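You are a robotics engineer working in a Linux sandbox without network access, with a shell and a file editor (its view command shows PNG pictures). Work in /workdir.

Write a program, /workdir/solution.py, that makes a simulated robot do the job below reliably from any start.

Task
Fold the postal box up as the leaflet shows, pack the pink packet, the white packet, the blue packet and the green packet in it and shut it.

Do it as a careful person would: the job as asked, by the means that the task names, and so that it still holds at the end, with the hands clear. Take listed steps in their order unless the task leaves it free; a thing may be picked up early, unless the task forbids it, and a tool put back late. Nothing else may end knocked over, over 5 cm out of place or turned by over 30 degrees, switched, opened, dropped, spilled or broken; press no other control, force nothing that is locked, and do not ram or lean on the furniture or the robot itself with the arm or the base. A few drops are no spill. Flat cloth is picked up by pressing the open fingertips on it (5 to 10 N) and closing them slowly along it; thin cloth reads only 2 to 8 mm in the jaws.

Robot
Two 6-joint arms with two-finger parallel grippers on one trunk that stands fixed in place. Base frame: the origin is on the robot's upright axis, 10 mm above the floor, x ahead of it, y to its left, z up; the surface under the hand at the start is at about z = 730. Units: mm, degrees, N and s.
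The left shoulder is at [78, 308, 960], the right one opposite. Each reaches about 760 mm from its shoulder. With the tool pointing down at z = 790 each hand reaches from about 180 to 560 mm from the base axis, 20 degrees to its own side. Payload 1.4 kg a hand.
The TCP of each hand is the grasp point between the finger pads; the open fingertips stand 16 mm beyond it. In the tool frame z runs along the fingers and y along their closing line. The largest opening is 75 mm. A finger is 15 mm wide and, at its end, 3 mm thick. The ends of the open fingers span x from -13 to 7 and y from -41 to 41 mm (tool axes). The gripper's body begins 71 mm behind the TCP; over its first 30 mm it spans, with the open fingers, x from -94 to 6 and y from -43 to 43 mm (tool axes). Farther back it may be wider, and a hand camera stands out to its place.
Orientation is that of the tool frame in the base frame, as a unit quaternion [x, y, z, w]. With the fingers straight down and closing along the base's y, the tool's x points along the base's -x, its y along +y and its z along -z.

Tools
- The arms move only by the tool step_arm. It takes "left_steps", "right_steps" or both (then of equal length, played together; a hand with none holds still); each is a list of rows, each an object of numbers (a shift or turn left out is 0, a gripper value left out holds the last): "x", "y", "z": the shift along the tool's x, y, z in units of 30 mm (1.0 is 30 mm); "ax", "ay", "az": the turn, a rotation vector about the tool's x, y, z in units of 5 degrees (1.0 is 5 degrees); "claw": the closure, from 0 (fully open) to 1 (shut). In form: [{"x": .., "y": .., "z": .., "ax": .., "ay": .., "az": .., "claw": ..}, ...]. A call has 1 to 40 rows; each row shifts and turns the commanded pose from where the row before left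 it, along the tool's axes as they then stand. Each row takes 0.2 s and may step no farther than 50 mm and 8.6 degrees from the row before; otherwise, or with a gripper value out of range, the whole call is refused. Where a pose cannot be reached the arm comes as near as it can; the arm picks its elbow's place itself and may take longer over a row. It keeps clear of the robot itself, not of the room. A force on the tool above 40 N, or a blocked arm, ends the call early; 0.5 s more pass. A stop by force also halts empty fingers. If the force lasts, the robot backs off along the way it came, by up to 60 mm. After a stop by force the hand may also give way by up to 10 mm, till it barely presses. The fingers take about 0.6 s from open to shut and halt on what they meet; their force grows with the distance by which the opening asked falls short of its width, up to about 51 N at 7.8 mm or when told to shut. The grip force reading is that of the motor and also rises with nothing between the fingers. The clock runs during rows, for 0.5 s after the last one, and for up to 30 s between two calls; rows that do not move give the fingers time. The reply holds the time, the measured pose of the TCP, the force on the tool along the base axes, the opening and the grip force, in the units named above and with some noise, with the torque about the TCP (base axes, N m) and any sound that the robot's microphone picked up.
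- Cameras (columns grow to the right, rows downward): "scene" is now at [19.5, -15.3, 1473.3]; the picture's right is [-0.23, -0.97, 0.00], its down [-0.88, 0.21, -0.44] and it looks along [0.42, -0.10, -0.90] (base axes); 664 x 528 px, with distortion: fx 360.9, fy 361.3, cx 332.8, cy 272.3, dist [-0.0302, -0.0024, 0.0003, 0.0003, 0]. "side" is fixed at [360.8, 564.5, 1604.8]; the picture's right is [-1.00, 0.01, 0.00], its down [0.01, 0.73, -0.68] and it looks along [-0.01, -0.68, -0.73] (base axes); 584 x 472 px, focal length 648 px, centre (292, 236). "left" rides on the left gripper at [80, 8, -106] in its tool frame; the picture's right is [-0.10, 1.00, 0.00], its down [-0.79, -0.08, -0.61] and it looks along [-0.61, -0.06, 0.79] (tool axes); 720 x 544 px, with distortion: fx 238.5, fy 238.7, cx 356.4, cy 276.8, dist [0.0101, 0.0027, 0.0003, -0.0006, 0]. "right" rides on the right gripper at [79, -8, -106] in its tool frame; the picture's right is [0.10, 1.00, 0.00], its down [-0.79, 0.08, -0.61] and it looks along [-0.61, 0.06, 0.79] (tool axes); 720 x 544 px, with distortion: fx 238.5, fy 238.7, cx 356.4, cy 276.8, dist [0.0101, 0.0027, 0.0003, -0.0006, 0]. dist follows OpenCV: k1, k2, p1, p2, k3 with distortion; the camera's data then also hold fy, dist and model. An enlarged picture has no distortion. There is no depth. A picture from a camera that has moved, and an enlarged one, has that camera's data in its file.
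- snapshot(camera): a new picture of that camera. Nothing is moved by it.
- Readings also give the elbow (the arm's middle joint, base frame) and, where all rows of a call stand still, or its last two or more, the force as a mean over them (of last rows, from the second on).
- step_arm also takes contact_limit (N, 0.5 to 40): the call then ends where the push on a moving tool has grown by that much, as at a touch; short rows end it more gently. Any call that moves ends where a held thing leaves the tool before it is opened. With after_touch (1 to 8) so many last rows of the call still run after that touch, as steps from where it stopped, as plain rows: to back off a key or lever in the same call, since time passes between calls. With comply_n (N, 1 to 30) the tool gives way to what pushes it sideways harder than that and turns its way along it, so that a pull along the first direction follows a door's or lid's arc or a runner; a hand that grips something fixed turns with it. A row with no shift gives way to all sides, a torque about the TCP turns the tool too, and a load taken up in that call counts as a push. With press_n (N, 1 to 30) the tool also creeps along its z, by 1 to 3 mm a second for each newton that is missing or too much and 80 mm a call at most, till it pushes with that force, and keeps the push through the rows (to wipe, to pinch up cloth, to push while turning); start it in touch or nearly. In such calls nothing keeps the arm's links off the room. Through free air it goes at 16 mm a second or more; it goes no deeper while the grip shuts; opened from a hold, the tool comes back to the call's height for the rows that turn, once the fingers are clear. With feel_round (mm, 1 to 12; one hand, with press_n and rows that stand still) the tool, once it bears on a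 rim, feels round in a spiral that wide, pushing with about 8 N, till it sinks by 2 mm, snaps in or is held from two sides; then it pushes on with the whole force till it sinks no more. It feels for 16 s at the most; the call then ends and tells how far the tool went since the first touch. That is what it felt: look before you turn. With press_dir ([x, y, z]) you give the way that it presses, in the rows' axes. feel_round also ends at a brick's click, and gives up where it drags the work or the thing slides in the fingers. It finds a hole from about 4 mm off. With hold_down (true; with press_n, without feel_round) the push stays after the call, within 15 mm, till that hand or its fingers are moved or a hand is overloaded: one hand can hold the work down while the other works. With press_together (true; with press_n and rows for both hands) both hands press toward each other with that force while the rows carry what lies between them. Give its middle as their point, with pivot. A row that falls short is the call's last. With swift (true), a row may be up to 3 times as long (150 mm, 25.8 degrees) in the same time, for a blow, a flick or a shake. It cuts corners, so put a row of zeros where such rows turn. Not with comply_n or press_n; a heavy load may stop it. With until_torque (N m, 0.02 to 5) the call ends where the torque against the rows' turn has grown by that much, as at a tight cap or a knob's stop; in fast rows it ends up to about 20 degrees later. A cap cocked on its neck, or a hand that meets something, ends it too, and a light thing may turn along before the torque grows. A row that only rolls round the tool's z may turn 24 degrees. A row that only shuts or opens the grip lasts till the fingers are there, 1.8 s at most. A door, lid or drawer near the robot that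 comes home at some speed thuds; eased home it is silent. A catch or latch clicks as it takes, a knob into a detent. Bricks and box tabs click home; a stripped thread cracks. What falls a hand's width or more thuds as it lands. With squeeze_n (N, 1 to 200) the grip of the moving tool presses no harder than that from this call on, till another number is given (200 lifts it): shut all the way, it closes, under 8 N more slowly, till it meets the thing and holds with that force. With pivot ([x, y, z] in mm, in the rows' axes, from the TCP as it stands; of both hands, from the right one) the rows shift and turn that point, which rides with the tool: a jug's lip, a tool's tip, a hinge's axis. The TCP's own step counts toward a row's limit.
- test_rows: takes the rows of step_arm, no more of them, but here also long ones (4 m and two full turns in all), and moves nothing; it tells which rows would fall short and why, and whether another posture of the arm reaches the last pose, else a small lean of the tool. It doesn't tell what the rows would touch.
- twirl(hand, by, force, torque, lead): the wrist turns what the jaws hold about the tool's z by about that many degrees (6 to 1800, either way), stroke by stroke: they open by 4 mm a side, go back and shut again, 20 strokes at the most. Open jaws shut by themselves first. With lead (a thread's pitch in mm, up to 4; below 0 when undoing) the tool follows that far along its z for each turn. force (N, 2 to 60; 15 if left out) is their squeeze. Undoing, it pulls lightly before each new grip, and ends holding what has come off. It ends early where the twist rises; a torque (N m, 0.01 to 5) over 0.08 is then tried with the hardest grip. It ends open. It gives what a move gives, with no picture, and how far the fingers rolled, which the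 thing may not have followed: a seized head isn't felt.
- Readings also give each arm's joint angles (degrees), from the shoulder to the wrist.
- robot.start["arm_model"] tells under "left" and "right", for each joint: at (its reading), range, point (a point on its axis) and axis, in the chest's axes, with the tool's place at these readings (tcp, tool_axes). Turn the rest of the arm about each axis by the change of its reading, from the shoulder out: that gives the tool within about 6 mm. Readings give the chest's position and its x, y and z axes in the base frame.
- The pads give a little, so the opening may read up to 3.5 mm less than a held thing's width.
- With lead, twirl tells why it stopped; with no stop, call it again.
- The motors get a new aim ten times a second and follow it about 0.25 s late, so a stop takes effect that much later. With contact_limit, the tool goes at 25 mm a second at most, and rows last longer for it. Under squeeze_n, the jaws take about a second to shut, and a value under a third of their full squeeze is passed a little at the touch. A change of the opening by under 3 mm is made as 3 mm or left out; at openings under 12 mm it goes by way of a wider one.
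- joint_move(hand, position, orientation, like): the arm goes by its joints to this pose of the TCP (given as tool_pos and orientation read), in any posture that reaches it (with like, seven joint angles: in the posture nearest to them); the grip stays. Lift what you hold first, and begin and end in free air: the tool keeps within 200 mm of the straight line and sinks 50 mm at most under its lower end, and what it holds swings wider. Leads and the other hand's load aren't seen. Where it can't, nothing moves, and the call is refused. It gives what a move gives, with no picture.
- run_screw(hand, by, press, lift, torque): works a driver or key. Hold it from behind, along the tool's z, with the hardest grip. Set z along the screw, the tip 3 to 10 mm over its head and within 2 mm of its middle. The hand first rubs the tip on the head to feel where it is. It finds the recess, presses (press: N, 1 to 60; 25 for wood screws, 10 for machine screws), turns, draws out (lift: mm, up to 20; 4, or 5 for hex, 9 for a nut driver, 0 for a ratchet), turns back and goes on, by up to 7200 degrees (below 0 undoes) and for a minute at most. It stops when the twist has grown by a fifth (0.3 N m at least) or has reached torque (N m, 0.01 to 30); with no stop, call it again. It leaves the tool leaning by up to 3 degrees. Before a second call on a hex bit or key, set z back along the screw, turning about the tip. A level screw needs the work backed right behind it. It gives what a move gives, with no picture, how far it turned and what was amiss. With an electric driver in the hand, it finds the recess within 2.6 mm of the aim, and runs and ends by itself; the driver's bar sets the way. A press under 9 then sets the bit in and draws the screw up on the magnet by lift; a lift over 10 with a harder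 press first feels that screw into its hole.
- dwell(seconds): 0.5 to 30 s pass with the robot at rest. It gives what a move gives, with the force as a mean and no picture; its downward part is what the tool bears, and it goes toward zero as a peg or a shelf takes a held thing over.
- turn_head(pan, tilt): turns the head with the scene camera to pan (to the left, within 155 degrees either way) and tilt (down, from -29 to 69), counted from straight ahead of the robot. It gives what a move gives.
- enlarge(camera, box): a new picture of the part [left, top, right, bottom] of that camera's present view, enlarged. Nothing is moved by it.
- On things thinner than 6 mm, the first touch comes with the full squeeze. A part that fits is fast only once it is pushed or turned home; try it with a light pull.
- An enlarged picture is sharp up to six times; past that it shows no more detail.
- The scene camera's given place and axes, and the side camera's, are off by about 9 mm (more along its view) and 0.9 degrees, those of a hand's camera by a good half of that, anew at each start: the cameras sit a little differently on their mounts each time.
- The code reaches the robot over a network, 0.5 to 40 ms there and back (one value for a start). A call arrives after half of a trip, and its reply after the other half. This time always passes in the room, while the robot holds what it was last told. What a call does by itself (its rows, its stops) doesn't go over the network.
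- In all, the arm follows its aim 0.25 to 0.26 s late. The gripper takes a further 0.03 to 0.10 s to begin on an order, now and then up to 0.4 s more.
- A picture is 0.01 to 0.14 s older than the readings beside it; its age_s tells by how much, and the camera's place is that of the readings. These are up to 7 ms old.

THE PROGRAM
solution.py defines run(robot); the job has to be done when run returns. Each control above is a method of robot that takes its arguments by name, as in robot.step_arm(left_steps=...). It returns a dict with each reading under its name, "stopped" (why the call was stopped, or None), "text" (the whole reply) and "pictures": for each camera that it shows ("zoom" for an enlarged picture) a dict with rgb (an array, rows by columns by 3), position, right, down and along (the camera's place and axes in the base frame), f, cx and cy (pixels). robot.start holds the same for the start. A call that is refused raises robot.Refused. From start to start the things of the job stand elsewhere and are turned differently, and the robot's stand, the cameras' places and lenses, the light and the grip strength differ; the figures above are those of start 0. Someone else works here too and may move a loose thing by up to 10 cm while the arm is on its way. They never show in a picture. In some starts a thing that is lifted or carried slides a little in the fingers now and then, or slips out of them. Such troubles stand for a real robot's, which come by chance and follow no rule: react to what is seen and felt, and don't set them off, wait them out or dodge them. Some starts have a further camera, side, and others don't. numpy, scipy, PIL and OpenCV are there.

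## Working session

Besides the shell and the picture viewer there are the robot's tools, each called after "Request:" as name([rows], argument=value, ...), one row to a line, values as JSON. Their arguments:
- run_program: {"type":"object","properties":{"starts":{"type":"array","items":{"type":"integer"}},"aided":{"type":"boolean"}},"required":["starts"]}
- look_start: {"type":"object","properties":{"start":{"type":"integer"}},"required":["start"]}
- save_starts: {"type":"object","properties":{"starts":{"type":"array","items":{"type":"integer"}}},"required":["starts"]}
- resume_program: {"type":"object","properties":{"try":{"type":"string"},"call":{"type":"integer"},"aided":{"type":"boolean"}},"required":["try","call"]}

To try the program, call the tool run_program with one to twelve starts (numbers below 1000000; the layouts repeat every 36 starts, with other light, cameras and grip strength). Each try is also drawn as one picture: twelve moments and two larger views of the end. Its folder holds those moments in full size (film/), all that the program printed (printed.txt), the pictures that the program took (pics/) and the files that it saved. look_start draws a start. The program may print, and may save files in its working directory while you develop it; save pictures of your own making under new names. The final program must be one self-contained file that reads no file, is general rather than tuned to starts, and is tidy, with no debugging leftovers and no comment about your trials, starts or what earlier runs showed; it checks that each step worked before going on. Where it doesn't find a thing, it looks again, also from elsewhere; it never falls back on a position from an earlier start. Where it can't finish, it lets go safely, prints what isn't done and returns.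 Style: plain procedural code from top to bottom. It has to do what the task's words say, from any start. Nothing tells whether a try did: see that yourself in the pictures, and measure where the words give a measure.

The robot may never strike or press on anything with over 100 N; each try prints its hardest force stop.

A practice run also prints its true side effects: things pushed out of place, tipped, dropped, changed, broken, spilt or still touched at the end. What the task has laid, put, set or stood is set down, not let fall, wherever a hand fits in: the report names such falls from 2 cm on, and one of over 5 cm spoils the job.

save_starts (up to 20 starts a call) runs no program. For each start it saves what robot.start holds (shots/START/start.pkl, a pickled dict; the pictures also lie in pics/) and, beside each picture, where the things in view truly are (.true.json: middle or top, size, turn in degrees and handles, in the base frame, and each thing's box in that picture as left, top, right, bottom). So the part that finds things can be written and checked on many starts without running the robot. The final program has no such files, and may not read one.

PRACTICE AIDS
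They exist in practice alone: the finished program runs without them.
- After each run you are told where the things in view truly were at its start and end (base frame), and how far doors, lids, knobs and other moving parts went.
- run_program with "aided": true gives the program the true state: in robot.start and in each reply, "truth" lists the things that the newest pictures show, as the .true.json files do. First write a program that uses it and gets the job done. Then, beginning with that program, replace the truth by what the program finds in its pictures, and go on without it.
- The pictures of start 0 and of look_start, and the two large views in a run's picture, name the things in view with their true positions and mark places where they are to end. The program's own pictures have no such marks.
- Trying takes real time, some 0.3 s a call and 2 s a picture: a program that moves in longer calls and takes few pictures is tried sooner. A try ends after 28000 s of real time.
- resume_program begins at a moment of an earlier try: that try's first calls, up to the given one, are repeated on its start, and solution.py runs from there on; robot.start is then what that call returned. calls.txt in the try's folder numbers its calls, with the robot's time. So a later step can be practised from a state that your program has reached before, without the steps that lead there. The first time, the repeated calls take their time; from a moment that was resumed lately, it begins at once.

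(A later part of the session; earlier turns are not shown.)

```bash
cd /workdir; cat src/h_fold.py
```

```text
# ---------------------------------------------------------------- folding

def pointing(heading, lean=0.0):
    """Fingers down, camera toward heading, leaning by lean within the fingers' own plane (positive:
    the camera rises). The lower corner of the fingertips lies at the origin."""
    return turn(2, heading) @ turn(1, -lean) @ turn(0, 180) @ shift(np.interp(lean, (-4, 4), (-6, 4)), 0, 0)


def floor_holds(places, press=16.0, folds=None):
    """Ways to hold the box down with the shut fingertips on flat card."""
    holds = []
    for hand, (x, y), heading, lean, roll in product(SIDE, places, range(0, 360, 30), (-40, -20, 0, 20), (-35, -18, 0, 18, 35)):
        tip = shift(x, y, CARD) @ turn(2, heading) @ turn(0, roll) @ pointing(0, lean)
        holds.append(make_move(hand, [shift(0, 0, 65) @ tip, shift(0, 0, 8) @ tip, tip, tip], 0,
                               ("table", "floor", "back", "lid"), np.hypot(lean + 10, roll) * press / 60,
                               [(0, 0, 0)] * 3 + [(0, 0, -press)], folds=folds))
    return holds


def stop_holds(end, folds):
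    """Ways to set the shut fingertips against the front (end = 1) or back (-1) wall, from outside."""
    holds = []
    for hand, y, lie in product(SIDE, (0, -25, 25), LIES):
        if end * lie[0, 2] < -0.4:
            edges = carry(lie, FINGER_EDGES)
            off = -(end * edges[edges[:, 2] < 14, 0]).min()
            tip = shift(end * (93.1 + off), y, 36) @ lie
            holds.append(make_move(hand, [shift(45 * end, 0, 45) @ tip, shift(12 * end, 0, 0) @ tip, tip, tip], 0, LID,
                                   off + abs(y) / 4, [(0, 0, 0)] * 3 + [(-0.4 * end, 0, 0)], folds=folds, lead=0.0))
    return holds


def take_hold(hold):
    if hold:
        begin_move(hold)
        for i, step in ((1, 12), (2, 2.5), (3, 4)):
            if not go_through(hold, i, i, step):
                break


def leave_hold(hold):
    if hold:
        slide(hold["hand"], tip_pose(hold["hand"]))
        slide(hold["hand"], S["box"] @ hold["tips"][0], 10)


def wall_grips(name, angle, places=(0, -45, 45), leans=(-35, -20, -5, 10), out=22):
    """Fingertip pose and cost of each way to hold a panel from above at that angle."""
    return [(crease_frame(name, {name: angle}) @ shift(along, out, 3.4 * (name == "front")) @ turn(0, -90)
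             @ pointing(heading, lean), abs(lean + 5) / 4 + abs(along) / 15)
            for along, heading, lean in product(places, (0, 180), leans)]


def tow_moves(names, way):
    """Take a standing wall, which brings it upright, and lead the box through the poses of way (counted from where it is)."""
    boxes = np.array([EYE, EYE, *way, way[-1]])
    lifts = shift(np.outer([55, *[0] * (len(boxes) - 2), 55], (0, 0, 1)))
    return [make_move(hand, lifts @ boxes @ grip, np.interp(S["folds"][name], (58, 85), (75, 36)), FRONT + tuple(names), cost,
                      boxes=boxes, name=name)
            for hand in SIDE for name in names for grip, cost in wall_grips(name, 91)]


def tow(move):
    hand, last = move["hand"], len(move["tips"]) - 1
    park(OTHER[hand])
    begin_move(move)
    if go_through(move, 1, 1, 8):
        set_jaws(hand, 0, squeeze_n=25)
        go_through(move, 2, last - 1, 5, jaws=0)
    set_jaws(hand, 36, squeeze_n=200)
    slide(hand, shift(0, 0, 55) @ tip_pose(hand))
    shift_box(S["box"] @ move["boxes"][-1])
    S["folds"][move["name"]] = min(S["folds"][move["name"]] + 12, max(S["folds"][move["name"]], 80))


def panel_length(name):
    """How far a panel stands out from its crease, without tabs."""
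    return carry(inv(CREASES[name]), np.insert(PANELS[name][3], 2, 0, 1))[:, 1].max() - 2.9 * (name == "inner")


def span_moves(name, inside, rows, press):
    """Moves in which one fingertip bears on the flat card, inside mm from a crease, and the other finger works
    the panel from outside. A row: roll of the hand about that fingertip, opening, and the panel's angle."""
    rolls, widths, angles = np.array([rows[0]] * 3 + rows + [rows[-1]], float).T
    crease = crease_frame(name, {name: 0})
    aside = max(inside + panel_length(name) * np.cos(np.radians(angles[0])) - 63, 0)
    lifts = shift([(0, aside, 60), (0, aside, 10), *[(0, 0, 0)] * len(rows), (0, aside, 5), (0, aside, 55)])
    spans = lifts @ turn(0, rolls) @ shift(np.outer(widths / 2, (0, 1, 0)))
    forces = [(0, 0, 0)] * 3 + [(0, 0, -press)] * (len(rows) - 1) + [(0, 0, 0)] * 2
    moves = []
    for hand, along, heading, lean in product(SIDE, (0, -25, 25), (0, 180), (-30, -18, -8, -1, 16, 30)):
        bearing, lie = crease @ shift(along, -inside, CARD / 2), pointing(heading, lean)
        moves.append(make_move(hand, bearing @ spans @ lie, widths, ("table", PANELS[name][0], name, "front"),
                               abs(lean) / 4 + abs(along) / 15, forces, finger=0.8 * np.cos(np.radians(heading)),
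                               folds={name: angles}, bearing=bearing, lie=lie, rolls=rolls))
    return moves


def lift_moves(name, dip=-2.0, roll=44):
    """Close the jaws on the edge of a panel that lies low, the outer finger dipping to it, and roll the hand inward."""
    start, length = S["folds"][name], panel_length(name)
    across = length * np.cos(np.radians(start))
    inside = 61 - across if start > 10 else 4 if name == "inner" else 12
    span = inside + across
    rows = [(dip, 75, start), (dip, span, start), (roll / 2, span - 5, start + 0.8 * roll), (roll, across, start + 12 + roll),
            (0, span + 8, start + 20)]
    return span_moves(name, inside, rows, 26 if start < 12 else 20)


def nip_moves(name, end):
    """Nip a standing panel down toward the card that it hangs on."""
    start, length = S["folds"][name], panel_length(name)
    inside, out = min(length + 9, 72 - length * np.cos(np.radians(start))), 0.62 * length
    angles = np.linspace(start, min(end, np.interp(inside - length, (-12, 0, 6), (120, 150, 180))), 10)
    edge, tip = ((r - 1.5j) * np.exp(1j * np.radians(angles)) + inside - 1.5j for r in (length, out))
    rolls = np.radians(np.clip(np.degrees(np.angle(tip)), -2, np.clip(0.8 * (angles - 55), -2, 36)))
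    widths = np.maximum((tip * np.exp(-1j * rolls)).real, (edge * np.exp(-1j * rolls)).real)
    rows = list(zip(np.degrees(rolls), widths, angles))
    rest = max(start, 0.6 * (angles[-1] - 13))
    return span_moves(name, inside, [(rows[0][0], 75, start)] + rows + [(25, 40, rest + 30), (15, 72, rest)], 17)


def land(move):
    """Set the fingertips down on their place and press. Where they come down amiss, do it again."""
    hand, goal = move["hand"], S["box"] @ move["tips"][2]
    begin_move(move)
    move["offset"] = np.zeros(3)
    for _ in range(4):
        slide(hand, shift(move["offset"]) @ S["box"] @ move["tips"][1], 12)
        slide(hand, shift(move["offset"] + [(0, 0, 7), (0, 0, -4)]) @ goal, 2.5)
        miss = (tip_pose(hand) - goal)[:3, 3] * (1, 1, 0)
        log("land", S["box"][:3, :3].T @ (tip_pose(hand) - goal)[:3, 3])
        if norm(miss) < 4:
            break
        move["offset"] -= 0.7 * miss
    forces = np.outer((0.1, 0.25, 0.45, 0.7, 1), S["box"][:3, :3] @ move["forces"][3])
    return follow(hand, [tip_joints(hand, shift(move["offset"]) @ goal)] * 5, forces,
                  (0, move.get("finger", 0) * move["widths"][3] / 2, 0))


def span_to(move, roll, width, inward=0.0, share=1.0, rows=3, **options):
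    """Roll the hand about its bearing fingertip, and shift it to suit that opening."""
    hand, bearing = move["hand"], shift(move["offset"]) @ S["box"] @ move["bearing"]
    goal = tip_joints(hand, bearing @ turn(0, roll) @ shift(0, width / 2, 0) @ move["lie"])
    load = np.r_[bearing[:3, :3] @ (0, -inward, move["forces"][3][2]), 0, share * np.sign(move["finger"]) * width / 2, 0]
    loads, move["load"] = np.linspace(move.get("load", load), load, rows + 1)[1:], load
    ok = np.isfinite(goal).all() and follow(hand, np.linspace(S["want"][hand], goal, rows + 1)[1:], loads[:, :3], loads[:, 3:], **options)
    spantrace(move, roll, width)
    return ok


def leave_span(move):
    """Let the panel spring back while the fingertip still bears on the card, then rise."""
    hand = move["hand"]
    span_to(move, move["rolls"][-1], move["widths"][-1], rows=8, jaws=(S["width"][hand], move["widths"][-1]), squeeze_n=200)
    follow(hand, np.linspace(aimed_joints(hand), S["q"][hand], 4)[1:])
    slide(hand, S["box"] @ move["tips"][-2:], 8)


def lift(move):
    """Only friction raises an edge that lies flat, so the hand also thrusts inward as hard as the box will stay put.
    The jaws are not told to shut, or the inner finger would slide on across the crease."""
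    hand, press, dip, across = move["hand"], -move["forces"][3][2], move["rolls"][0], move["widths"][6]
    thrust = 0.2 * press
    log("lift", hand, move["score"], "held" * bool(move["hold"]))
    park(*SIDE)
    take_hold(move["hold"])
    if land(move):
        span_to(move, dip, move["widths"][4], 1, 0.75, 5, jaws=(75, move["widths"][4] - 5), squeeze_n=0.8 * press + thrust)
        span_to(move, dip, S["width"][hand], 0.8 * thrust, 0.9, 5, jaws=across)
        for roll in (1, 6, *np.linspace(15, move["rolls"].max(), 4)):
            inward, share = np.interp(roll, (1, 15, 44), (0.85 * thrust, thrust, 3)), min(1 + roll / 60, 1.2)
            if S["width"][hand] < across - 7 or not span_to(move, roll, S["width"][hand], inward, share, 5, jaws=across - min(roll / 2.5, 9)):
                break
    leave_span(move)
    leave_hold(move["hold"])


def nip(move):
    hand = move["hand"]
    log("nip", hand, move["score"])
    park(*SIDE)
    if land(move):
        for roll, width in zip(move["rolls"][4:-3], move["widths"][4:-3]):
            if not span_to(move, roll, width, 3, np.interp(width, (25, 40), (0, 0.8)), jaws=(S["width"][hand], width - 1), squeeze_n=20):
                break
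    leave_span(move)


def list_finger_edges():
    """Points along the four long edges of the shut fingers."""
    depth = np.r_[0:30:1.5, 30:71:4]
    half = np.interp(depth, (0, 28, 70), (2, 6, 24))
    back = np.interp(depth, (0, 48, 60, 68), (-5, -48, -65, -92))
    return np.vstack([np.c_[x + 0 * depth, y, -depth] for x in (7, back) for y in (half, -half)])


FINGER_EDGES = list_finger_edges()
LIES = np.array([turn(2, toward) @ turn(1, tilt) @ turn(2, spin - toward) @ turn(0, 180)
                 for tilt, every in ((0, 360), (18, 60), (35, 30), (50, 30), (65, 30))
                 for toward in range(0, 360, every) for spin in range(0, 360, 30)])


def crease_moment(name, degrees):
    """Rough moment (N mm) with which a crease resists being bent on to that angle."""
    length = np.ptp(carry(inv(CREASES[name]), np.c_[PANELS[name][3], np.zeros(len(PANELS[name][3]))])[:, 0])
    rest = S["folds"][name]
    return 1.14 * length * np.clip((degrees - rest) / (19 + 0.52 * rest), 0, 1)


def push_moves(name, folds, pushes, spots, shares=(0,), touch=()):
    """Push on a panel's outer face with the shut fingertips while the folds go through the given angles.
    A spot is counted along and out from the crease; the hand turns by a share of what the panel turns."""
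    frames = crease_frame(name, folds)
    count = len(frames)
    corners = carry(inv(CREASES[name]), np.c_[PANELS[name][3], np.zeros(len(PANELS[name][3]))])
    low, high = corners.min(0), corners.max(0)
    forces = np.vstack([np.zeros((2, 3)), np.reshape(pushes, (-1, 1)) * frames[:, :3, 2], np.zeros((2, 3))])
    padded = {key: np.r_[angles[0], angles[0], angles, angles[-1], angles[-1]] for key, angles in folds.items()}
    moves = []
    for share, (along, out) in product(shares, spots):
        spins = [motion(np.r_[0, 0, 0, share * unmotion(frame @ inv(frames[count // 2]))[3:]]) for frame in frames]
        lies = np.array(spins) @ LIES[:, None]
        lies = lies[lies[:, :, 2, 2].max(1) < 0]
        x, y, z = np.moveaxis(np.swapaxes(frames[:, :3, :3], 1, 2) @ lies[..., :3, :3] @ FINGER_EDGES.T, -2, 0)
        out = np.reshape(out, (-1, 1))
        over = (x + along > low[0]) & (x + along < high[0]) & (y + out > low[1]) & (y + out < high[1])
        off = np.where(over, z, 0).max(-1)
        tips = shift((frames @ (along, 0, -CARD / 2, 1))[:, :3] + out * frames[:, :3, 1] - off[..., None] * frames[:, :3, 2]) @ lies
        backward = unit(-frames[0, :3, 2] * (1, 1, frames[0, 2, 2] < 0) - 0.5 * tips[:, 0, :3, 2] * (1, 1, 0))
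        before = shift((12 + 14 * max(frames[0, 2, 2], 0)) * backward) @ tips[:, 0]
        after = shift(-15 * frames[-1, :3, 2]) @ tips[:, -1] @ shift(0, 0, -10)
        tips = np.concatenate([np.stack([shift(0, 0, 25) @ before @ shift(0, 0, -25), before], 1), tips,
                               np.stack([after, shift(0, 0, 30) @ after @ shift(0, 0, -25)], 1)], 1)
        sunk = np.maximum(1.5 - (tips[..., 2, :3] @ FINGER_EDGES.T).min(-1) - tips[..., 2, 3], 0)
        tips[..., 2, 3] += sunk
        across = norm(np.cross(tips[..., :3, 2], forces), axis=-1).max(1)
        costs = 1.5 * off.max(1) + 2 * across + 3 * sunk.max(1) + abs(along - spots[0][0]) / 15
        moves += [make_move(hand, tip, 0, ("table", name, *touch), cost, forces, folds=padded)
                  for tip, cost, worst in zip(tips, costs, off.max(1)) if worst < 18 for hand in SIDE]
    return moves


def bear_through(move, first, last, jaws=None, floating=()):
    """Play poses one at a time, adding to the aims what the joints were held back by."""
    hand, hold = move["hand"], move.get("hold")
    lead, braced, misses = np.zeros(6), np.zeros(3), [0]
    jaws = np.broadcast_to(move["widths"] if jaws is None else jaws, len(move["tips"]))
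    aims = S["aim"]
    for i in list(range(first, last + 1)) + [last]:
        brace = -0.6 * move["forces"][i] * (1, 1, 0)
        if hold:
            place = S["want"][hold["hand"]]
            yielded = "lead" in hold and norm((tip_pose(hold["hand"]) - tip_pose(hold["hand"], place))[:3, 3]) > 2.5
            if yielded:
                hold["lead"] = np.clip(hold["lead"] + 0.8 * (place - S["q"][hold["hand"]]), -MOST_LEAD, MOST_LEAD)
            if yielded or aims is not S["aim"] or norm(brace - braced) > 0.6 + 0.05 * norm(hold["forces"][-1]):
                braced, aims = brace, S["aim"]
                follow(hold["hand"], [place], S["box"][:3, :3] @ (hold["forces"][-1] + brace), lead=hold.get("lead", 0.0))
        path = tip_joints(hand, S["box"] @ move["tips"][i:i + 1])
        if not follow(hand, path, S["box"][:3, :3] @ move["forces"][i], lead=lead, jaws=jaws[i]):
            return False
        if i in floating:
            rise = tip_pose(hand)[2, 3] - move["tips"][i][2, 3]
            path = tip_joints(hand, shift(0, 0, rise) @ S["box"] @ move["tips"][i:i + 1])
        lead = np.clip(lead + 0.8 * (path[0] - S["q"][hand]), -MOST_LEAD, MOST_LEAD)
        trace(move, i)
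        misses.append(norm((tip_pose(hand) - tip_pose(hand, path[0]))[:3, 3]))
        if min(misses[-2:]) > 13 and i not in floating:
            return False
    return True


def push(move):
    log("push", move["hand"], move["score"])
    take_hold(move["hold"])
    begin_move(move)
    last = len(move["tips"]) - 3
    done = go_through(move, 1, 1, 10) and bear_through(move, 2, last)
    go_through(move, last + 1, last + 2, 6)
    leave_hold(move["hold"])
    return done


FRONT = ("table", "front", "top", "inner", "left front ear", "right front ear")


def on_inner_wall(front, top, inner, out):
    return carry(crease_frame("inner", {"front": front, "top": top, "inner": inner}), (0, out, -CARD / 2))[[0, 2]]


def raise_moves():
    """Get under the inner wall's edge and push until the front wall stands against the ears."""
    front, top, inner = (S["folds"][name] for name in ("front", "top", "inner"))
    folds = {"front": np.r_[front, np.linspace(front + 7, 95, 9)], "top": top + np.r_[0, 5, [10] * 8], "inner": inner + np.r_[0, 8, [16] * 8]}
    outs = np.interp(sum(folds.values()), (15, 45, 90), (44, 36, 28))
    return push_moves("inner", folds, np.r_[0, 2, [3.2] * 8], [(0, outs), (-20, outs), (20, outs)], (0, 0.2), FRONT)


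def crease_moves():
    """Grip the inner wall and the strip on top as one, and bend the front wall away under them.
    The crease between strip and front wall would otherwise stay straight, and the tabs hang too high."""
    front, slant = S["folds"]["front"], sum(S["folds"][name] for name in ("front", "top", "inner"))
    fronts, slants = np.r_[front, np.linspace(front, 8, 6), 62, 62], np.r_[slant, np.linspace(slant, 124, 6), 124, 124]
    folds = {"front": fronts, "top": slants - fronts, "inner": 0 * fronts}
    carried = crease_frame("top", folds) @ inv(crease_frame("top", {"top": slant - front}))
    forces = ((0, 0, -4) - 6 * crease_frame("front", folds)[:, :3, 2]) * np.c_[[0, 0, 0.8, 1, 0.8, 0.6, 0.6, 0, 0]]
    backs = shift(np.outer([-65, *[0] * 7, -65], (0, 0, 1)))
    return [make_move(hand, carried @ grip @ backs, 44, FRONT, cost, forces, folds=folds, squeeze=34)
            for hand, (grip, cost) in product(SIDE, wall_grips("top", slant - front, (0, -20, 20), (-25, -12, 0, 12), 0))]


def roll_moves():
    """The outer finger stands the front wall up, and the inner one rolls the inner wall over the ears and down behind them.
    Until it is past them the front wall keeps short of upright, as it would lever the ears into the box.
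    A row: x and z of the inner fingertip, outward tilt of the hand, opening, push along x and z, and the three folds."""
    now = np.array([S["folds"][name] for name in ("front", "top", "inner")])
    rows = []
    for front, top, inner, out, tilt, inward, down in (
            (81, 45, 20, 32, 47, 3.5, 0), (82, 48, 21, 32, 42, 3, 0), (83, 58, 27, 32, 30, 2, 3), (84, 64, 38, 32, 16, 1, 7),
            (85, 70, 50, 32, 5, 0, 11), (87, 85, 52, 32, 0, 0, 12), (90, 90, 66, 38, 0, 1, 5), (90, 90, 80, 38, 0, 1, 3),
            (90, 90, 90, 36, 0, 1, 0)):
        x, z = on_inner_wall(front, top, inner, out)
        tip = (x - 91.6 + 1j * (z - 1.5)) * np.exp(-1j * np.radians(front)) + 1.5j
        slope = np.radians(front + tilt)
        width = tip.imag / np.sin(slope) if front + tilt > 90 else ((48 - tip) * np.exp(1j * slope)).real
        rows.append((x, z, tilt, width, -inward, -down, front, top, inner))
    start, end = on_inner_wall(*now, 30) + (12, 0), np.array(rows[0][:2])
    before = [(*start + (end - start) * (share, np.sin(share * np.pi / 2)) + (up / 2, up), *rows[0][2:4], -3 * share, 0,
               now[0] + share * (85 - now[0]), *now[1:]) for share, up in ((0, 40), (0, 0), (0.3, 0), (0.55, 0), (0.8, 0))]
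    after = [(72, 110, 0, 32, *rows[-1][4:])]
    x, z, tilt, width, fx, fz, front, top, inner = np.array(before + rows + after, float).T
    spans = shift(np.c_[x, 0 * x, z]) @ turn(1, tilt) @ shift(np.outer(width, (0.5, 0, 0)))
    return [make_move(hand, shift(0, along, 0) @ spans @ pointing(heading, lean), width, FRONT, abs(lean) / 3 + abs(along) / 8,
                      np.c_[fx, 0 * x, fz], folds={"front": front, "top": top, "inner": inner})
            for hand, along, heading, lean in product(SIDE, (0, -22, 22, -45, 45), (90, -90), (-25, -12, 0, 12))]


def seat_tabs(move, opening):
    """Stroke down the doubled wall, with the fingers so far apart that the tabs stand over their slots."""
    hand, low = move["hand"], S["box"] @ move["tips"][-2]
    set_jaws(hand, 13)
    slide(hand, shift(0, 0, 14) @ low, 4)
    set_jaws(hand, opening)
    log("pinch", opening, S["width"][hand], S["reply"][hand + "_finger_force"], [S["robot"].folds.get(k) for k in ("front", "top", "inner")])
    slide(hand, low, 1.5, (0, 0, -min(3 + 0.6 * S["reply"][hand + "_finger_force"], 16)), jaws=opening)
    log("down", S["width"][hand], S["reply"][hand + "_finger_force"], here(hand), [S["robot"].folds.get(k) for k in ("front", "top", "inner")])
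    slide(hand, low)


def roll_front(move):
    """Gives whether the tabs clicked."""
    hand, last = move["hand"], len(move["tips"]) - 2
    log("roll", hand, move["score"])
    take_hold(move["hold"])
    begin_move(move)
    S["clicks"] = 0
    if go_through(move, 1, 1, 10):
        bear_through(move, 2, last, floating=range(last - 4, last - 1))
        for opening in (8.3, 8, 8.6, 7.7, 8.2, 9, 7.2) * 2:
            if tip_pose(hand)[2, 3] < 40 and not S["clicks"]:
                seat_tabs(move, opening)
    slide(hand, tip_pose(hand))
    set_jaws(hand, max(S["width"][hand], 32))
    slide(hand, S["box"] @ move["tips"][-1], 8)
    leave_hold(move["hold"])
    return S["clicks"] > 0


def hoist_moves(end):
    """Grip the standing flap and swing the lid with the back wall off the table, keeping both taut."""
    back, lid, flap = (S["folds"][name] for name in ("back", "lid", "flap"))
    backs = np.r_[back, np.linspace(back, end, 6), [0.35 * end] * 2]
    lids = np.maximum(lid, (0, 0, 5, 8, 10, 10, 10, 0, 0))
    moves = []
    for share in (0.6, 0.4, 0.25):
        flaps = np.r_[(flap - (1 - share) * (backs - back + lids - lid))[:-2], [flap + 4] * 2]
        folds = {"back": backs, "lid": lids, "flap": flaps}
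        carried = crease_frame("flap", folds) @ inv(crease_frame("flap"))
        pulls = turn(1, backs + lids)[:, :3, :3] @ (-3.5, 0, 1.8) * np.c_[[0, 0, 0.6, 1, 1, 1, 1, 0, 0]]
        for hand, (grip, cost) in product(SIDE, wall_grips("flap", flap, (0, -30, 30), (-20, -5, 10, 25), 20)):
            tips = carried @ grip
            tips[[0, -1]] = tips[[0, -1]] @ shift(0, 0, -45)
            moves.append(make_move(hand, tips, 36, ("flap",), cost + 40 * (0.6 - share), pulls, folds=folds, squeeze=20))
    return moves


def lead_panel(move):
    """Grip a panel, lead it through the move's poses, and ease it back before letting go."""
    hand = move["hand"]
    log("lead", hand, move["score"])
    park(*SIDE)
    take_hold(move["hold"])
    begin_move(move)
    if go_through(move, 1, 1, 6) and bear_through(move, 1, 1):
        set_jaws(hand, 0, squeeze_n=move["squeeze"])
        bear_through(move, 2, 6, jaws=0)
        go_through(move, 7, 7, 8, jaws=0)
    set_jaws(hand, move["widths"][-1])
    go_through(move, 8, 8, 8)
    leave_hold(move["hold"])


LID = ("table", "lid", "flap", "back", "front", "top", "inner")


def back_moves():
    """Push the lid from behind until the back wall stands upright."""
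    back, lid = S["folds"]["back"], S["folds"]["lid"]
    folds = {"back": np.r_[np.linspace(back, 90, 8), 90], "lid": np.r_[lid, [8] * 7, 15]}
    return push_moves("lid", folds, np.r_[0, [1.5] * 8], [(0, 155), (-40, 155), (40, 155)], (0, 0.3), ("flap",))


def swing_moves():
    """Push the lid up from behind and on until it hangs over the box."""
    back, lid = S["folds"]["back"], S["folds"]["lid"]
    folds = {"back": np.r_[np.linspace(back, 90, 7), [90] * 7], "lid": np.r_[lid, [max(lid, 12)] * 6, np.linspace(20, 62, 7)]}
    outs = np.interp(folds["back"] + folds["lid"], (75, 125), (155, 90))
    return push_moves("lid", folds, np.r_[0, 240 / outs[1:]], [(0, outs), (-25, outs), (25, outs)], (0, 0.2), ("flap",))


def tuck_moves():
    """One fingertip of the open hand holds the lid down while the other bends the flap in behind the front wall.
    A step: the lid's angle, that other fingertip's place along and under the lid, and the push on the lid."""
    steps = [(50, 205, 24, 0), (61, 205, 24, 0), (68, 205, 24, 1.6), (68, 188, 24, 1.6), (68, 180, 24, 1.6), (68, 173, 24, 1.6),
             (69, 167, 24, 1.6), (73, 167, 24, 2), (77, 167, 23, 2), (80.5, 168, 21, 2), (82, 178, 17, 3), (84, 190, 6, 4),
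             (86, 200, -3, 4), (88.5, 210, -6, 4), (89, 210, -6, 4), (89, 210, -6, 0), (60, 210, -6, 0)]
    lid, along, under, down = np.array(steps).T
    flap = np.maximum(np.degrees(np.arctan2(under, along - 174.4)), S["folds"]["flap"])
    frames = crease_frame("lid", {"back": 90, "lid": lid})
    slope = np.arcsin((under + CARD / 2) / 74)
    middles = (frames @ np.c_[0 * lid, along - 37 * np.cos(slope), under - 37 * np.sin(slope), 1 + 0 * lid][..., None])[:, :3, 0]
    spans = shift(middles) @ turn(1, np.degrees(slope) - 90 + np.r_[68, 68, lid[2:-1], 90])
    forces = frames[:, :3, 2] * down[:, None] - frames[:, :3, 1] * (crease_moment("flap", flap) / 27 * (lid < 81))[:, None]
    return [make_move(hand, shift(0, side, 0) @ spans @ pointing(heading, lean), 75, LID, abs(lean) / 3 + abs(side) / 5, forces,
                      folds={"back": 90 + 0 * lid, "lid": np.r_[62, 62, lid[2:-1], 90], "flap": flap})
            for hand, side, heading, lean in product(SIDE, (0, -25, 25), (90, -90), (-25, -12, 0, 12, 25))]


def of_hand(hand, moves):
    return [move for move in moves if move["hand"] == hand]


def plan_shutting(swings, tucks):
    """The swing for one hand, and with it the tuck for the other, each with the spare hand as a backstop."""
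    folds, plans = dict(S["folds"]), []
    for hand in SIDE:
        S["folds"].update(back=90, lid=62)
        tuck = choose(of_hand(OTHER[hand], tucks[0]), tucks[1])
        S["folds"].update(folds)
        swing = tuck and choose(of_hand(hand, swings[0]), swings[1])
        if swing:
            plans.append({**swing, "tuck": tuck, "score": min(swing["score"], tuck["score"])})
    return max(plans, key=lambda plan: plan["score"], default=None)


def shut(swing):
    tuck, stop = swing["tuck"], swing["tuck"]["hold"]
    log("shut", swing["hand"], swing["score"])
    take_hold(swing["hold"])
    begin_move(swing)
    swung = go_through(swing, 1, 1, 10) and bear_through(swing, 2, 15)
    leave_hold(swing["hold"])
    if swung:
        S["folds"].update(back=90, lid=62)
        begin_move(tuck)
        bear_through({**tuck, "hold": None}, 1, 2)
    go_through(swing, 16, 17, 8)
    if swung:
        take_hold(stop)
        if bear_through(tuck, 3, 9):
            stop["lead"] *= 0.3
            bear_through(tuck, 10, 14)
        go_through(tuck, 15, 16, 5)
        S["folds"].update(lid=90, flap=88)
        leave_hold(stop)
```

```bash
cd /workdir; cat src/k_job.py src/i_pack.py src/j_arrange.py
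```

```text
# ---------------------------------------------------------------- the job, step by step

def springs_back_to(bent):
    """About where a crease comes to rest after it was bent that far."""
    return max(0.6 * (bent - 13), 0)


def survey(robot):
    wake(robot)
    find_blank()
    if robot.start.get("truth") is not None: S["T"] = S["box"] @ inv(gather([])[1])
    look_at_packets()
    map_table(find_leaflet(), scene_picture())
    for hand in SIDE:
        calibrate(hand)


def fold_up(name, least, wanted):
    """Lift a panel off the table and over-bend it until it stays at about the wanted angle.
    Where its edge slips off the finger, the other hand holds the card for a firmer try."""
    misses = 0
    while (now := S["folds"][name]) < least:
        if now < 29 + 5 * (misses % 3):
            moves = lift_moves(name, (-1.6, -1.2, -2.6)[misses % 3])
            lift(arrange(lambda: choose(moves)))
            S["folds"][name] = 0.75 * now + 18
        else:
            moves = nip_moves(name, min(wanted / 0.6 + 18 + 6 * misses, 150 if "side" in name else 175))
            nip(move := arrange(lambda: choose(moves)))
            S["folds"][name] = max(springs_back_to(move["folds"][name].max() - 9), now)
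        look(name)
        misses = 0 if S["folds"][name] > now + 8 else misses + 1
        least -= 1.5 * (now > 45 and misses > 0)
        if misses > 10:
            raise GiveUp(f"the {name} does not stay up")


def fold_ear(name):
    for end in (148, 152, 156, 160, 160):
        if S["folds"][name] > 69:
            return
        angles = np.linspace(S["folds"][name], end, 10)
        up = np.sign(crease_frame(name)[2, 0])
        moves = push_moves(name, {name: angles}, crease_moment(name, angles) / 36, [(2 * up, 36), (10 * up, 36)], (0, 0.5))
        holds = floor_holds(grid((-170, -50, 50, 120), (-40, 40)), 12)
        push(arrange(lambda: choose(moves, holds)))
        S["folds"][name] = springs_back_to(end - 5)
        look(name)
    raise GiveUp(f"the {name} does not stay in")


def square_sides():
    """A side that leans out holds its ears too high. A grip from above stands it up again."""
    for name in ("left side", "right side"):
        if S["folds"][name] < 76:
            tow(arrange(lambda: choose(tow_moves([name], [EYE])), 10))
            look(name)


def fold_sides():
    """The side that is easier to reach comes first; the box can then be towed by it."""
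    ratings = {name: (choose(lift_moves(name)) or {"score": -99})["score"] for name in ("right side", "left side")}
    for name in sorted(ratings, key=ratings.get, reverse=True):
        fold_up(name, 70, 85)


def fold_front():
    holds = floor_holds(grid((-55, -25), (-40, 0, 40)), 18)
    for _ in range(S.get("tries", 10)):
        square_sides()
        front, top, inner = (S["folds"][name] for name in ("front", "top", "inner"))
        if front < 30 and top + inner < 55:
            fold_up("inner", 12 - 2 * front - top, 18)
            moves = raise_moves()
            push(arrange(lambda: choose(moves, holds), 10))
            S["folds"].update(front=56, top=max(top, 4), inner=max(inner, 24))
        elif top + inner < 55:
            moves = crease_moves()
            lead_panel(arrange(lambda: choose(moves, holds), 15))
            S["folds"].update(front=48, top=55, inner=15)
        else:
            moves = roll_moves()
            locked = roll_front(arrange(lambda: choose(moves, holds), 15))
            S["folds"].update(LOCKED if locked else {"front": 51, "top": 52, "inner": 40})
        look("front", "inner")
        if S["folds"]["front"] > 82:
            return
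    raise GiveUp("the front wall's tabs do not lock")


def fold_lid_parts():
    """The wings and the flap are creased while the lid still lies flat, where it can be pressed on."""
    fold_up("flap", 50, 58)
    for name in ("right wing", "left wing"):
        fold_up(name, 86, 95)


def fold_back():
    holds = floor_holds(grid((0, 20, 45), (-30, 0, 30)), 14, {"back": 90, "lid": 18})
    for _ in range(6):
        for name in ("left back ear", "right back ear"):
            fold_ear(name)
        if S["folds"]["back"] > 20:
            return
        if S["folds"]["back"] < 9:
            moves = hoist_moves(42)
            lead_panel(arrange(lambda: choose(moves, holds), 15))
            S["folds"]["back"] = 13
        else:
            moves = back_moves()
            push(arrange(lambda: choose(moves, holds), 0))
            S["folds"]["back"] = 27
        look("back", "lid")
    raise GiveUp("the back wall does not come up")


def pack(name):
    """A packet that no hand can take where it lies is drawn nearer first."""
    for _ in range(10):
        look_at_packets()
        if is_packed(name):
            return
        try:
            carry_packet(arrange(lambda: choose(carry_moves(name, free_slots(name))), 5, name))
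        except GiveUp:
            draw_packet(arrange(lambda: choose(draw_moves(name)), 5, name))
    raise GiveUp(f"the {name} packet is not in the box")


def shut_lid():
    for _ in range(S.get("tries", 4)):
        swings = swing_moves(), stop_holds(1, {"back": 90, "lid": 62})
        tucks = tuck_moves(), stop_holds(-1, {"back": 90, "lid": 70})
        shut(arrange(lambda: plan_shutting(swings, tucks), 5))
        look("back", "lid", "flap")
        if S["folds"]["back"] + S["folds"]["lid"] > 174:
            return
    raise GiveUp("the lid does not stay shut")


def let_go():
    """Open the hands, and take them up and away."""
    for hand in SIDE:
        try:
            set_jaws(hand, min(S["width"][hand] + 20, 75))
            if tip_pose(hand)[2, 3] < 120:
                slide(hand, shift(0, 0, 60) @ tip_pose(hand), 8)
            park(hand)
        except (GiveUp, S["robot"].Refused) as trouble:
            print(f"The {hand} arm stays where it is: {trouble}")


def list_steps():
    return [("fold the sides up", fold_sides),
            *[(f"fold the {name} in", partial(fold_ear, name)) for name in ("left front ear", "right front ear", "left back ear", "right back ear")],
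            ("roll the front wall over the ears", fold_front),
            ("fold the lid's flap and wings", fold_lid_parts),
            ("fold the back wall up", fold_back),
            *[(f"pack the {name} packet", partial(pack, name)) for name in PACKETS],
            ("shut the lid", shut_lid)]


def run(robot):
    steps = list_steps()
    try:
        survey(robot)
        while steps:
            steps[0][1]()
            del steps[0]
        print("The box is folded, packed and shut.")
    except (GiveUp, robot.Refused) as trouble:
        let_go()
        print(f"Stopped because {trouble}. Not done: " + ", ".join(words for words, _ in steps) + ".")
# ---------------------------------------------------------------- the packets

def is_packed(name):
    return (np.abs((inv(S["box"]) @ S["packets"][name])[:2, 3]) < (85, 100)).all()


def from_packets(points, but):
    """How far points lie from the nearest packet other than the one named."""
    balls = np.insert(np.reshape(points, (-1, 3)) * (1, 1, 0), 3, 0, 1)
    blocks = work_blocks()
    gaps = [block_gaps(balls, *blocks[name]) for name in S["packets"] if name != but]
    return np.min([np.full(len(balls), 999), *gaps], 0).reshape(np.shape(points)[:-1])


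def free_slots(name):
    """Places in the box for a packet, clear of the others and of where the wings and the flap will go."""
    for places in (grid((-46, 24), (-44, 44), [90]), grid((-55, -38, 15, 32), (-52, -35, 35, 52), [90]),
                   grid((-40, -10, 20), (-60, -30, 0, 30, 60), (0, 90))):
        slots = flat_pose(*places.T)
        gaps = from_packets(carry(S["box"] @ slots, grid(np.linspace(-36, 36, 5), (-23, 0, 23), [0])), name).min(1)
        if gaps.max() > 5:
            break
    return slots[gaps >= min(gaps.max(), 5)]


def carry_moves(name, goals):
    """Take a packet by its long sides and set it down at one of the goals (box frame)."""
    start = inv(S["box"]) @ S["packets"][name]
    width = PACKETS[name][1]
    moves = []
    for heading, lean, roll, skew in product((0, 180), (-42, -28, -14, 0, 15, 28), (0, -14, 14), (0, -18, 18)):
        grip = shift(0, 0, 4 + abs(roll) * 0.55) @ turn(0, roll) @ pointing(heading, lean) @ shift(lean / 8, 0, 0)
        grip[2, 3] -= lean / 8 * np.sin(np.radians(lean))
        take = start @ turn(2, skew) @ grip
        for hand, goal, flip in product(SIDE, goals, (0, 180)):
            put = goal @ turn(2, flip) @ grip
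            tips = shift(np.outer((55, 0, 85, 85, 0, 0, 70), (0, 0, 1))) @ np.array([take] * 3 + [put] * 4)
            moves.append(make_move(hand, tips, (75, 75, width, width, width, width + 14, width + 14), ("table", "floor", name),
                                   abs(lean + 5) / 4 + abs(roll) + abs(skew) * 0.8, goal=goal, name=name))
    return moves


def lies_there(move):
    """Go to the move's first pose, and tell by the hand's camera whether the packet still lies where it did."""
    hand, name = move["hand"], move["name"]
    park(OTHER[hand])
    begin_move(move)
    picture = S["robot"].snapshot(camera=hand)["pictures"][hand]
    pose, agreement = search_packet(picture, hand_camera(hand, S["q"][hand]), colour_maps(picture), name, S["packets"][name])
    off = flat_numbers(inv(S["packets"][name]) @ pose)
    log("there", name, off, agreement * 100)
    return agreement > 0.3 and norm(off[:2]) < 12 and abs(np.sin(np.radians(off[2]))) < 0.35


def carry_packet(move):
    """Where the grip fails or the packet slips out, the hand comes away empty and the next look tells the rest."""
    hand, name = move["hand"], move["name"]

    def holding():
        return abs(S["width"][hand] - PACKETS[name][1]) < 12

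    if not lies_there(move):
        return
    go_through(move, 1, 1, 8)
    set_jaws(hand, 0, squeeze_n=6)
    log("grip", name, hand, move["score"], S["width"][hand])
    if holding() and go_through(move, 2, 2, 10, jaws=0, carrying=True) and holding():
        del S["packets"][name]
        if find_way(hand, move["path"][3], 28) is None:
            slide(hand, S["box"] @ move["tips"][1], 8)
        else:
            travel(hand, move["path"][3], 28)
            if holding():
                go_through(move, 4, 4, 6, jaws=0, carrying=True)
        S["packets"][name] = S["box"] @ move["goal"]
    log("put", name, S["width"][hand], here(hand), move["tips"][4][:3, 3])
    set_jaws(hand, max(move["widths"][5], S["width"][hand] + 8))
    slide(hand, shift(0, 0, max(78 - tip_pose(hand)[2, 3], 5)) @ tip_pose(hand))


def draw_moves(name):
    """Press the shut fingertips on a packet and draw it toward an arm."""
    top = S["packets"][name][:3, 3] + (0, 0, PACKETS[name][2])
    rim = outline_at(S["box"])[0] * (1, 1, 0)
    edges = carry(LIES, FINGER_EDGES)
    lowest = edges[np.arange(len(LIES)), edges[..., 2].argmin(1)]
    lies = (shift(-lowest) @ LIES)[norm(lowest, axis=1) < 10]
    moves = []
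    for hand, swerve, far in product(SIDE, range(-75, 76, 25), (140, 100, 50)):
        out = (top - foot(hand)[:3, 3]) * (1, 1, 0)
        way = top - np.outer(np.linspace(0, far, 5), carry(turn(2, swerve), unit(out)))
        gaps = np.min([read_map("clear", way), read_map("table", way), from_packets(way, name),
                       cdist(way * (1, 1, 0), rim).min(1)], 0)
        if norm(out) > 350 and gaps.min() >= min(gaps[0] - 4, 42):
            places = shift(way[[0, 0, 0, 0, 1, 2, 3, 4, 4, 4]] + np.outer([45, 10, *[0] * 7, 45], (0, 0, 1)) - 6 * unit(out))
            gain = min(far * np.cos(np.radians(swerve)), max(norm(out) - 540, 0)) / 3 + min(gaps[-1], 75) / 2
            moves += [make_move(hand, inv(S["box"]) @ places @ lie, 0, ("table", name), 20 * (1 + lie[2, 2]) + 50 - gain,
                                np.outer([0] * 3 + [1] * 5 + [0] * 2, (0, 0, -4)), name=name)
                      for lie in lies[joint_room(tip_joints(hand, places[2] @ lies)) > 2][:60]]
    return moves


def draw_packet(move):
    log("draw", move["name"], move["score"], flat_numbers(S["box"] @ move["tips"][2]), flat_numbers(S["box"] @ move["tips"][-1]))
    if lies_there(move):
        go_through(move, 1, 1, 10)
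        go_through(move, 2, 9, 4)
# ---------------------------------------------------------------- making room

# Both arms reach round a box that stands about here, midway between them and across the way they face.
HANDY = np.array([430.0, 10.0, 78.0])


def outline_at(boxes):
    """Points along the edges of the box's panels, for each of those box poses."""
    return carry(np.reshape(boxes, (-1, 4, 4)), (pose_stack(EYE, S["folds"])[EDGE_PANEL] @ EDGES)[::5, :3, 3])


def standing_room(boxes):
    """Millimetres that the box has to spare at each pose: from other things, the robot and the table's edge."""
    points = outline_at(boxes)
    from_trunk = np.where(points[..., 2] > 25, points[..., 0] - 175, np.abs(points[..., :2]).max(-1) - 95)
    gaps = np.minimum(read_map("clear", points) - 18, from_trunk)
    return np.minimum(gaps.min(1), read_map("table", carry(boxes, [(0, 0, 0), (-70, 0, 0)])).min(1) - 65)


def way_to(goal):
    return np.array([S["box"]] + between(S["box"], goal, 25, 5))


def swept_to(goal):
    """Balls for the room that the box takes on its way to goal."""
    way = way_to(goal)
    inner = carry(way, grid((-200, -130, -60, 0, 60), (-60, 0, 60), [0]))
    return np.insert(np.concatenate([outline_at(way), inner], 1), 3, np.c_[[14] * (len(way) - 1) + [24]], 2).reshape(-1, 4)


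def packets_in_way(balls):
    blocks = work_blocks()
    return [name for name in S["packets"] if not is_packed(name) and block_gaps(balls, *blocks[name]).min() < 0]


def free_spots(name, balls):
    """Spots on the table for a packet that are clear of the balls, and what each costs either hand."""
    spots = MAP[(S["table"] > 50) & (S["clear"] > 58) & (MAP[..., 0] > 230)]
    spots = spots[from_packets(spots, name) > 62]
    handy = np.interp(cdist(spots, swept_to(flat_pose(*HANDY))[::3, :3]).min(1), (50, 170), (25, 0))
    costs = np.array([handy + np.interp(norm(spots[:, :2] - foot(hand)[:2, 3], axis=1), (200, 300, 560, 660, 680), (40, 0, 0, 25, 99))
                      for hand in SIDE])
    spots, costs = spots[costs.min(0) < 90], costs[:, costs.min(0) < 90]
    free = ball_gaps(np.insert(spots, 3, 45, 1), balls[balls[:, 2] - balls[:, 3] < 45]) > 0
    return spots[free], costs[:, free]


def aside_move(name, balls):
    """The best way to put a packet down clear of the balls."""
    spots, all_costs = free_spots(name, balls)
    moves = []
    for hand, costs in zip(SIDE, all_costs):
        for _ in range(4):
            if (costs < 90).any():
                i = costs.argmin()
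                x, y = spots[i, :2] - foot(hand)[:2, 3]
                place = inv(S["box"]) @ flat_pose(*spots[i, :2], np.degrees(np.arctan2(y, x)))
                moves += [{**move, "cost": move["cost"] + costs[i]} for move in of_hand(hand, carry_moves(name, [place]))]
                costs[norm(spots - spots[i], axis=1) < 60] = np.inf
    return choose(moves)


def shift_box(pose):
    """Note that the box, with what is packed in it, now stands at pose."""
    S["packets"] = {name: pose @ inv(S["box"]) @ own if is_packed(name) else own for name, own in S["packets"].items()}
    S["box"] = pose


def rate_place(plan, goal, needed):
    """How well plan() would do with the box at goal, and the room that has to be cleared of packets for it."""
    here, packets, swept = S["box"], S["packets"], swept_to(goal)
    best = -99, swept
    for gone in (set(packets), set(packets_in_way(swept))):
        S["packets"] = {name: pose for name, pose in packets.items() if name not in gone or name == needed or is_packed(name)}
        shift_box(goal)
        move = plan()
        S["box"], S["packets"] = here, packets
        if not move:
            break
        balls = np.vstack([swept, move["balls"].reshape(-1, 4) + (0, 0, 0, 12)])
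        blocking = gone & set(packets_in_way(balls)) - {needed}
        if needed not in packets_in_way(swept) and all(len(free_spots(name, balls)[0]) > 40 * len(blocking) - 35 for name in blocking):
            best = max(best, (min(move["score"], 50) - 7 * len(blocking), balls), key=lambda option: option[0])
        if blocking == set(packets_in_way(swept)):
            break
    return best


def standing_walls():
    return [name for name in ("left side", "right side", "front") if S["folds"][name] > 52]


def best_place(plan, needed):
    """The rating of the box pose at which plan() does best, that pose, and the room to clear for it.
    Poses are tried far apart at first, and then round the best so far."""
    places = HANDY + grid(np.arange(-120, 161, 20), np.arange(-220, 161, 20), np.arange(-48, 25, 6))
    places = np.vstack([flat_numbers(S["box"]), places[(standing_room(flat_pose(*places.T)) > 0) & bool(standing_walls())]])
    boxes, scaled = flat_pose(*places.T), places * (1, 0.6, 3)
    corners = read_map("table", carry(boxes, grid((-90, 90), (-105, 105), [0]))).min(1)
    costs = 0.15 * np.maximum(10 - corners, 0) + 0.04 * norm(scaled - HANDY * (1, 0.6, 3), axis=1)
    crowding = sum(cdist(carry(boxes, [(40, 0, 0)])[:, 0], [pose[:3, 3]])[:, 0] < 190 for pose in S["packets"].values())
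    ratings, rooms, untried = {}, {}, np.full(len(places), 200.0)
    while len(ratings) < 70 and untried.max() > 0 and max(ratings.values(), default=0) < 42 - len(ratings) / 4:
        best = max(ratings, key=ratings.get, default=0)
        near_best = len(ratings) % 20 > 11 and ratings[best] > -50
        pull = 3 * costs + 12 * crowding + near_best * norm(scaled - scaled[best], axis=1) * 0.9
        i = np.where(untried > 0, untried - pull, -np.inf).argmax() if ratings else 0
        room = standing_room(way_to(boxes[i]))
        untried[i] = 0
        if room.min() >= min(room[0], 0):
            untried = np.minimum(untried, norm(scaled - scaled[i], axis=1))
            rating, rooms[i] = rate_place(plan, boxes[i], needed)
            ratings[i] = rating - costs[i] - 4 * (i > 0)
    best = max(ratings, key=ratings.get)
    log("place", places[best], ratings[best], len(ratings), "overhang", -corners[best])
    return ratings[best] + costs[0], boxes[best], rooms[best]


def clear_room(balls, needed):
    for _ in range(10):
        look_at_packets()
        move = next(filter(None, (aside_move(name, balls) for name in packets_in_way(balls) if name != needed)), None)
        if not move:
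            break
        log("aside", move["name"], flat_numbers(S["packets"][move["name"]]), move["hand"], flat_numbers(S["box"] @ move["goal"]), round(move["score"]))
        carry_packet(move)


def move_box(goal):
    """Tow the box to goal by one of its standing walls, if need be in stages."""
    for _ in range(4):
        way = inv(S["box"]) @ way_to(goal)
        if norm(flat_numbers(way[-1]) * (1, 1, 3)) < 12:
            break
        move = next(filter(None, (choose(tow_moves(standing_walls(), way[1:int(share * len(way)) + 2])) for share in (1, 0.6, 0.3))), None)
        log("tow", flat_numbers(S["box"]), move and (move["hand"], flat_numbers(S["box"] @ move["boxes"][-1]), round(move["score"])), packets_in_way(swept_to(goal)))
        if move:
            tow(move)
            look(move["name"])


def arrange(plan, fair=25, needed=None):
    """The move that plan() chooses. Where it finds none that rates fair, the box is first given a better place,
    and packets other than the one needed are set aside."""
    move = plan()
    for _ in range(3):
        if move and move["score"] > fair:
            break
        rating, goal, room = best_place(plan, needed)
        if rating < (move["score"] - 6 if move else -50):
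            break
        clear_room(room, needed)
        move_box(goal)
        move, fair = plan(), min(fair, rating - 10)
    if not move:
        raise GiveUp("the arms find no room for the next step")
    return move
```

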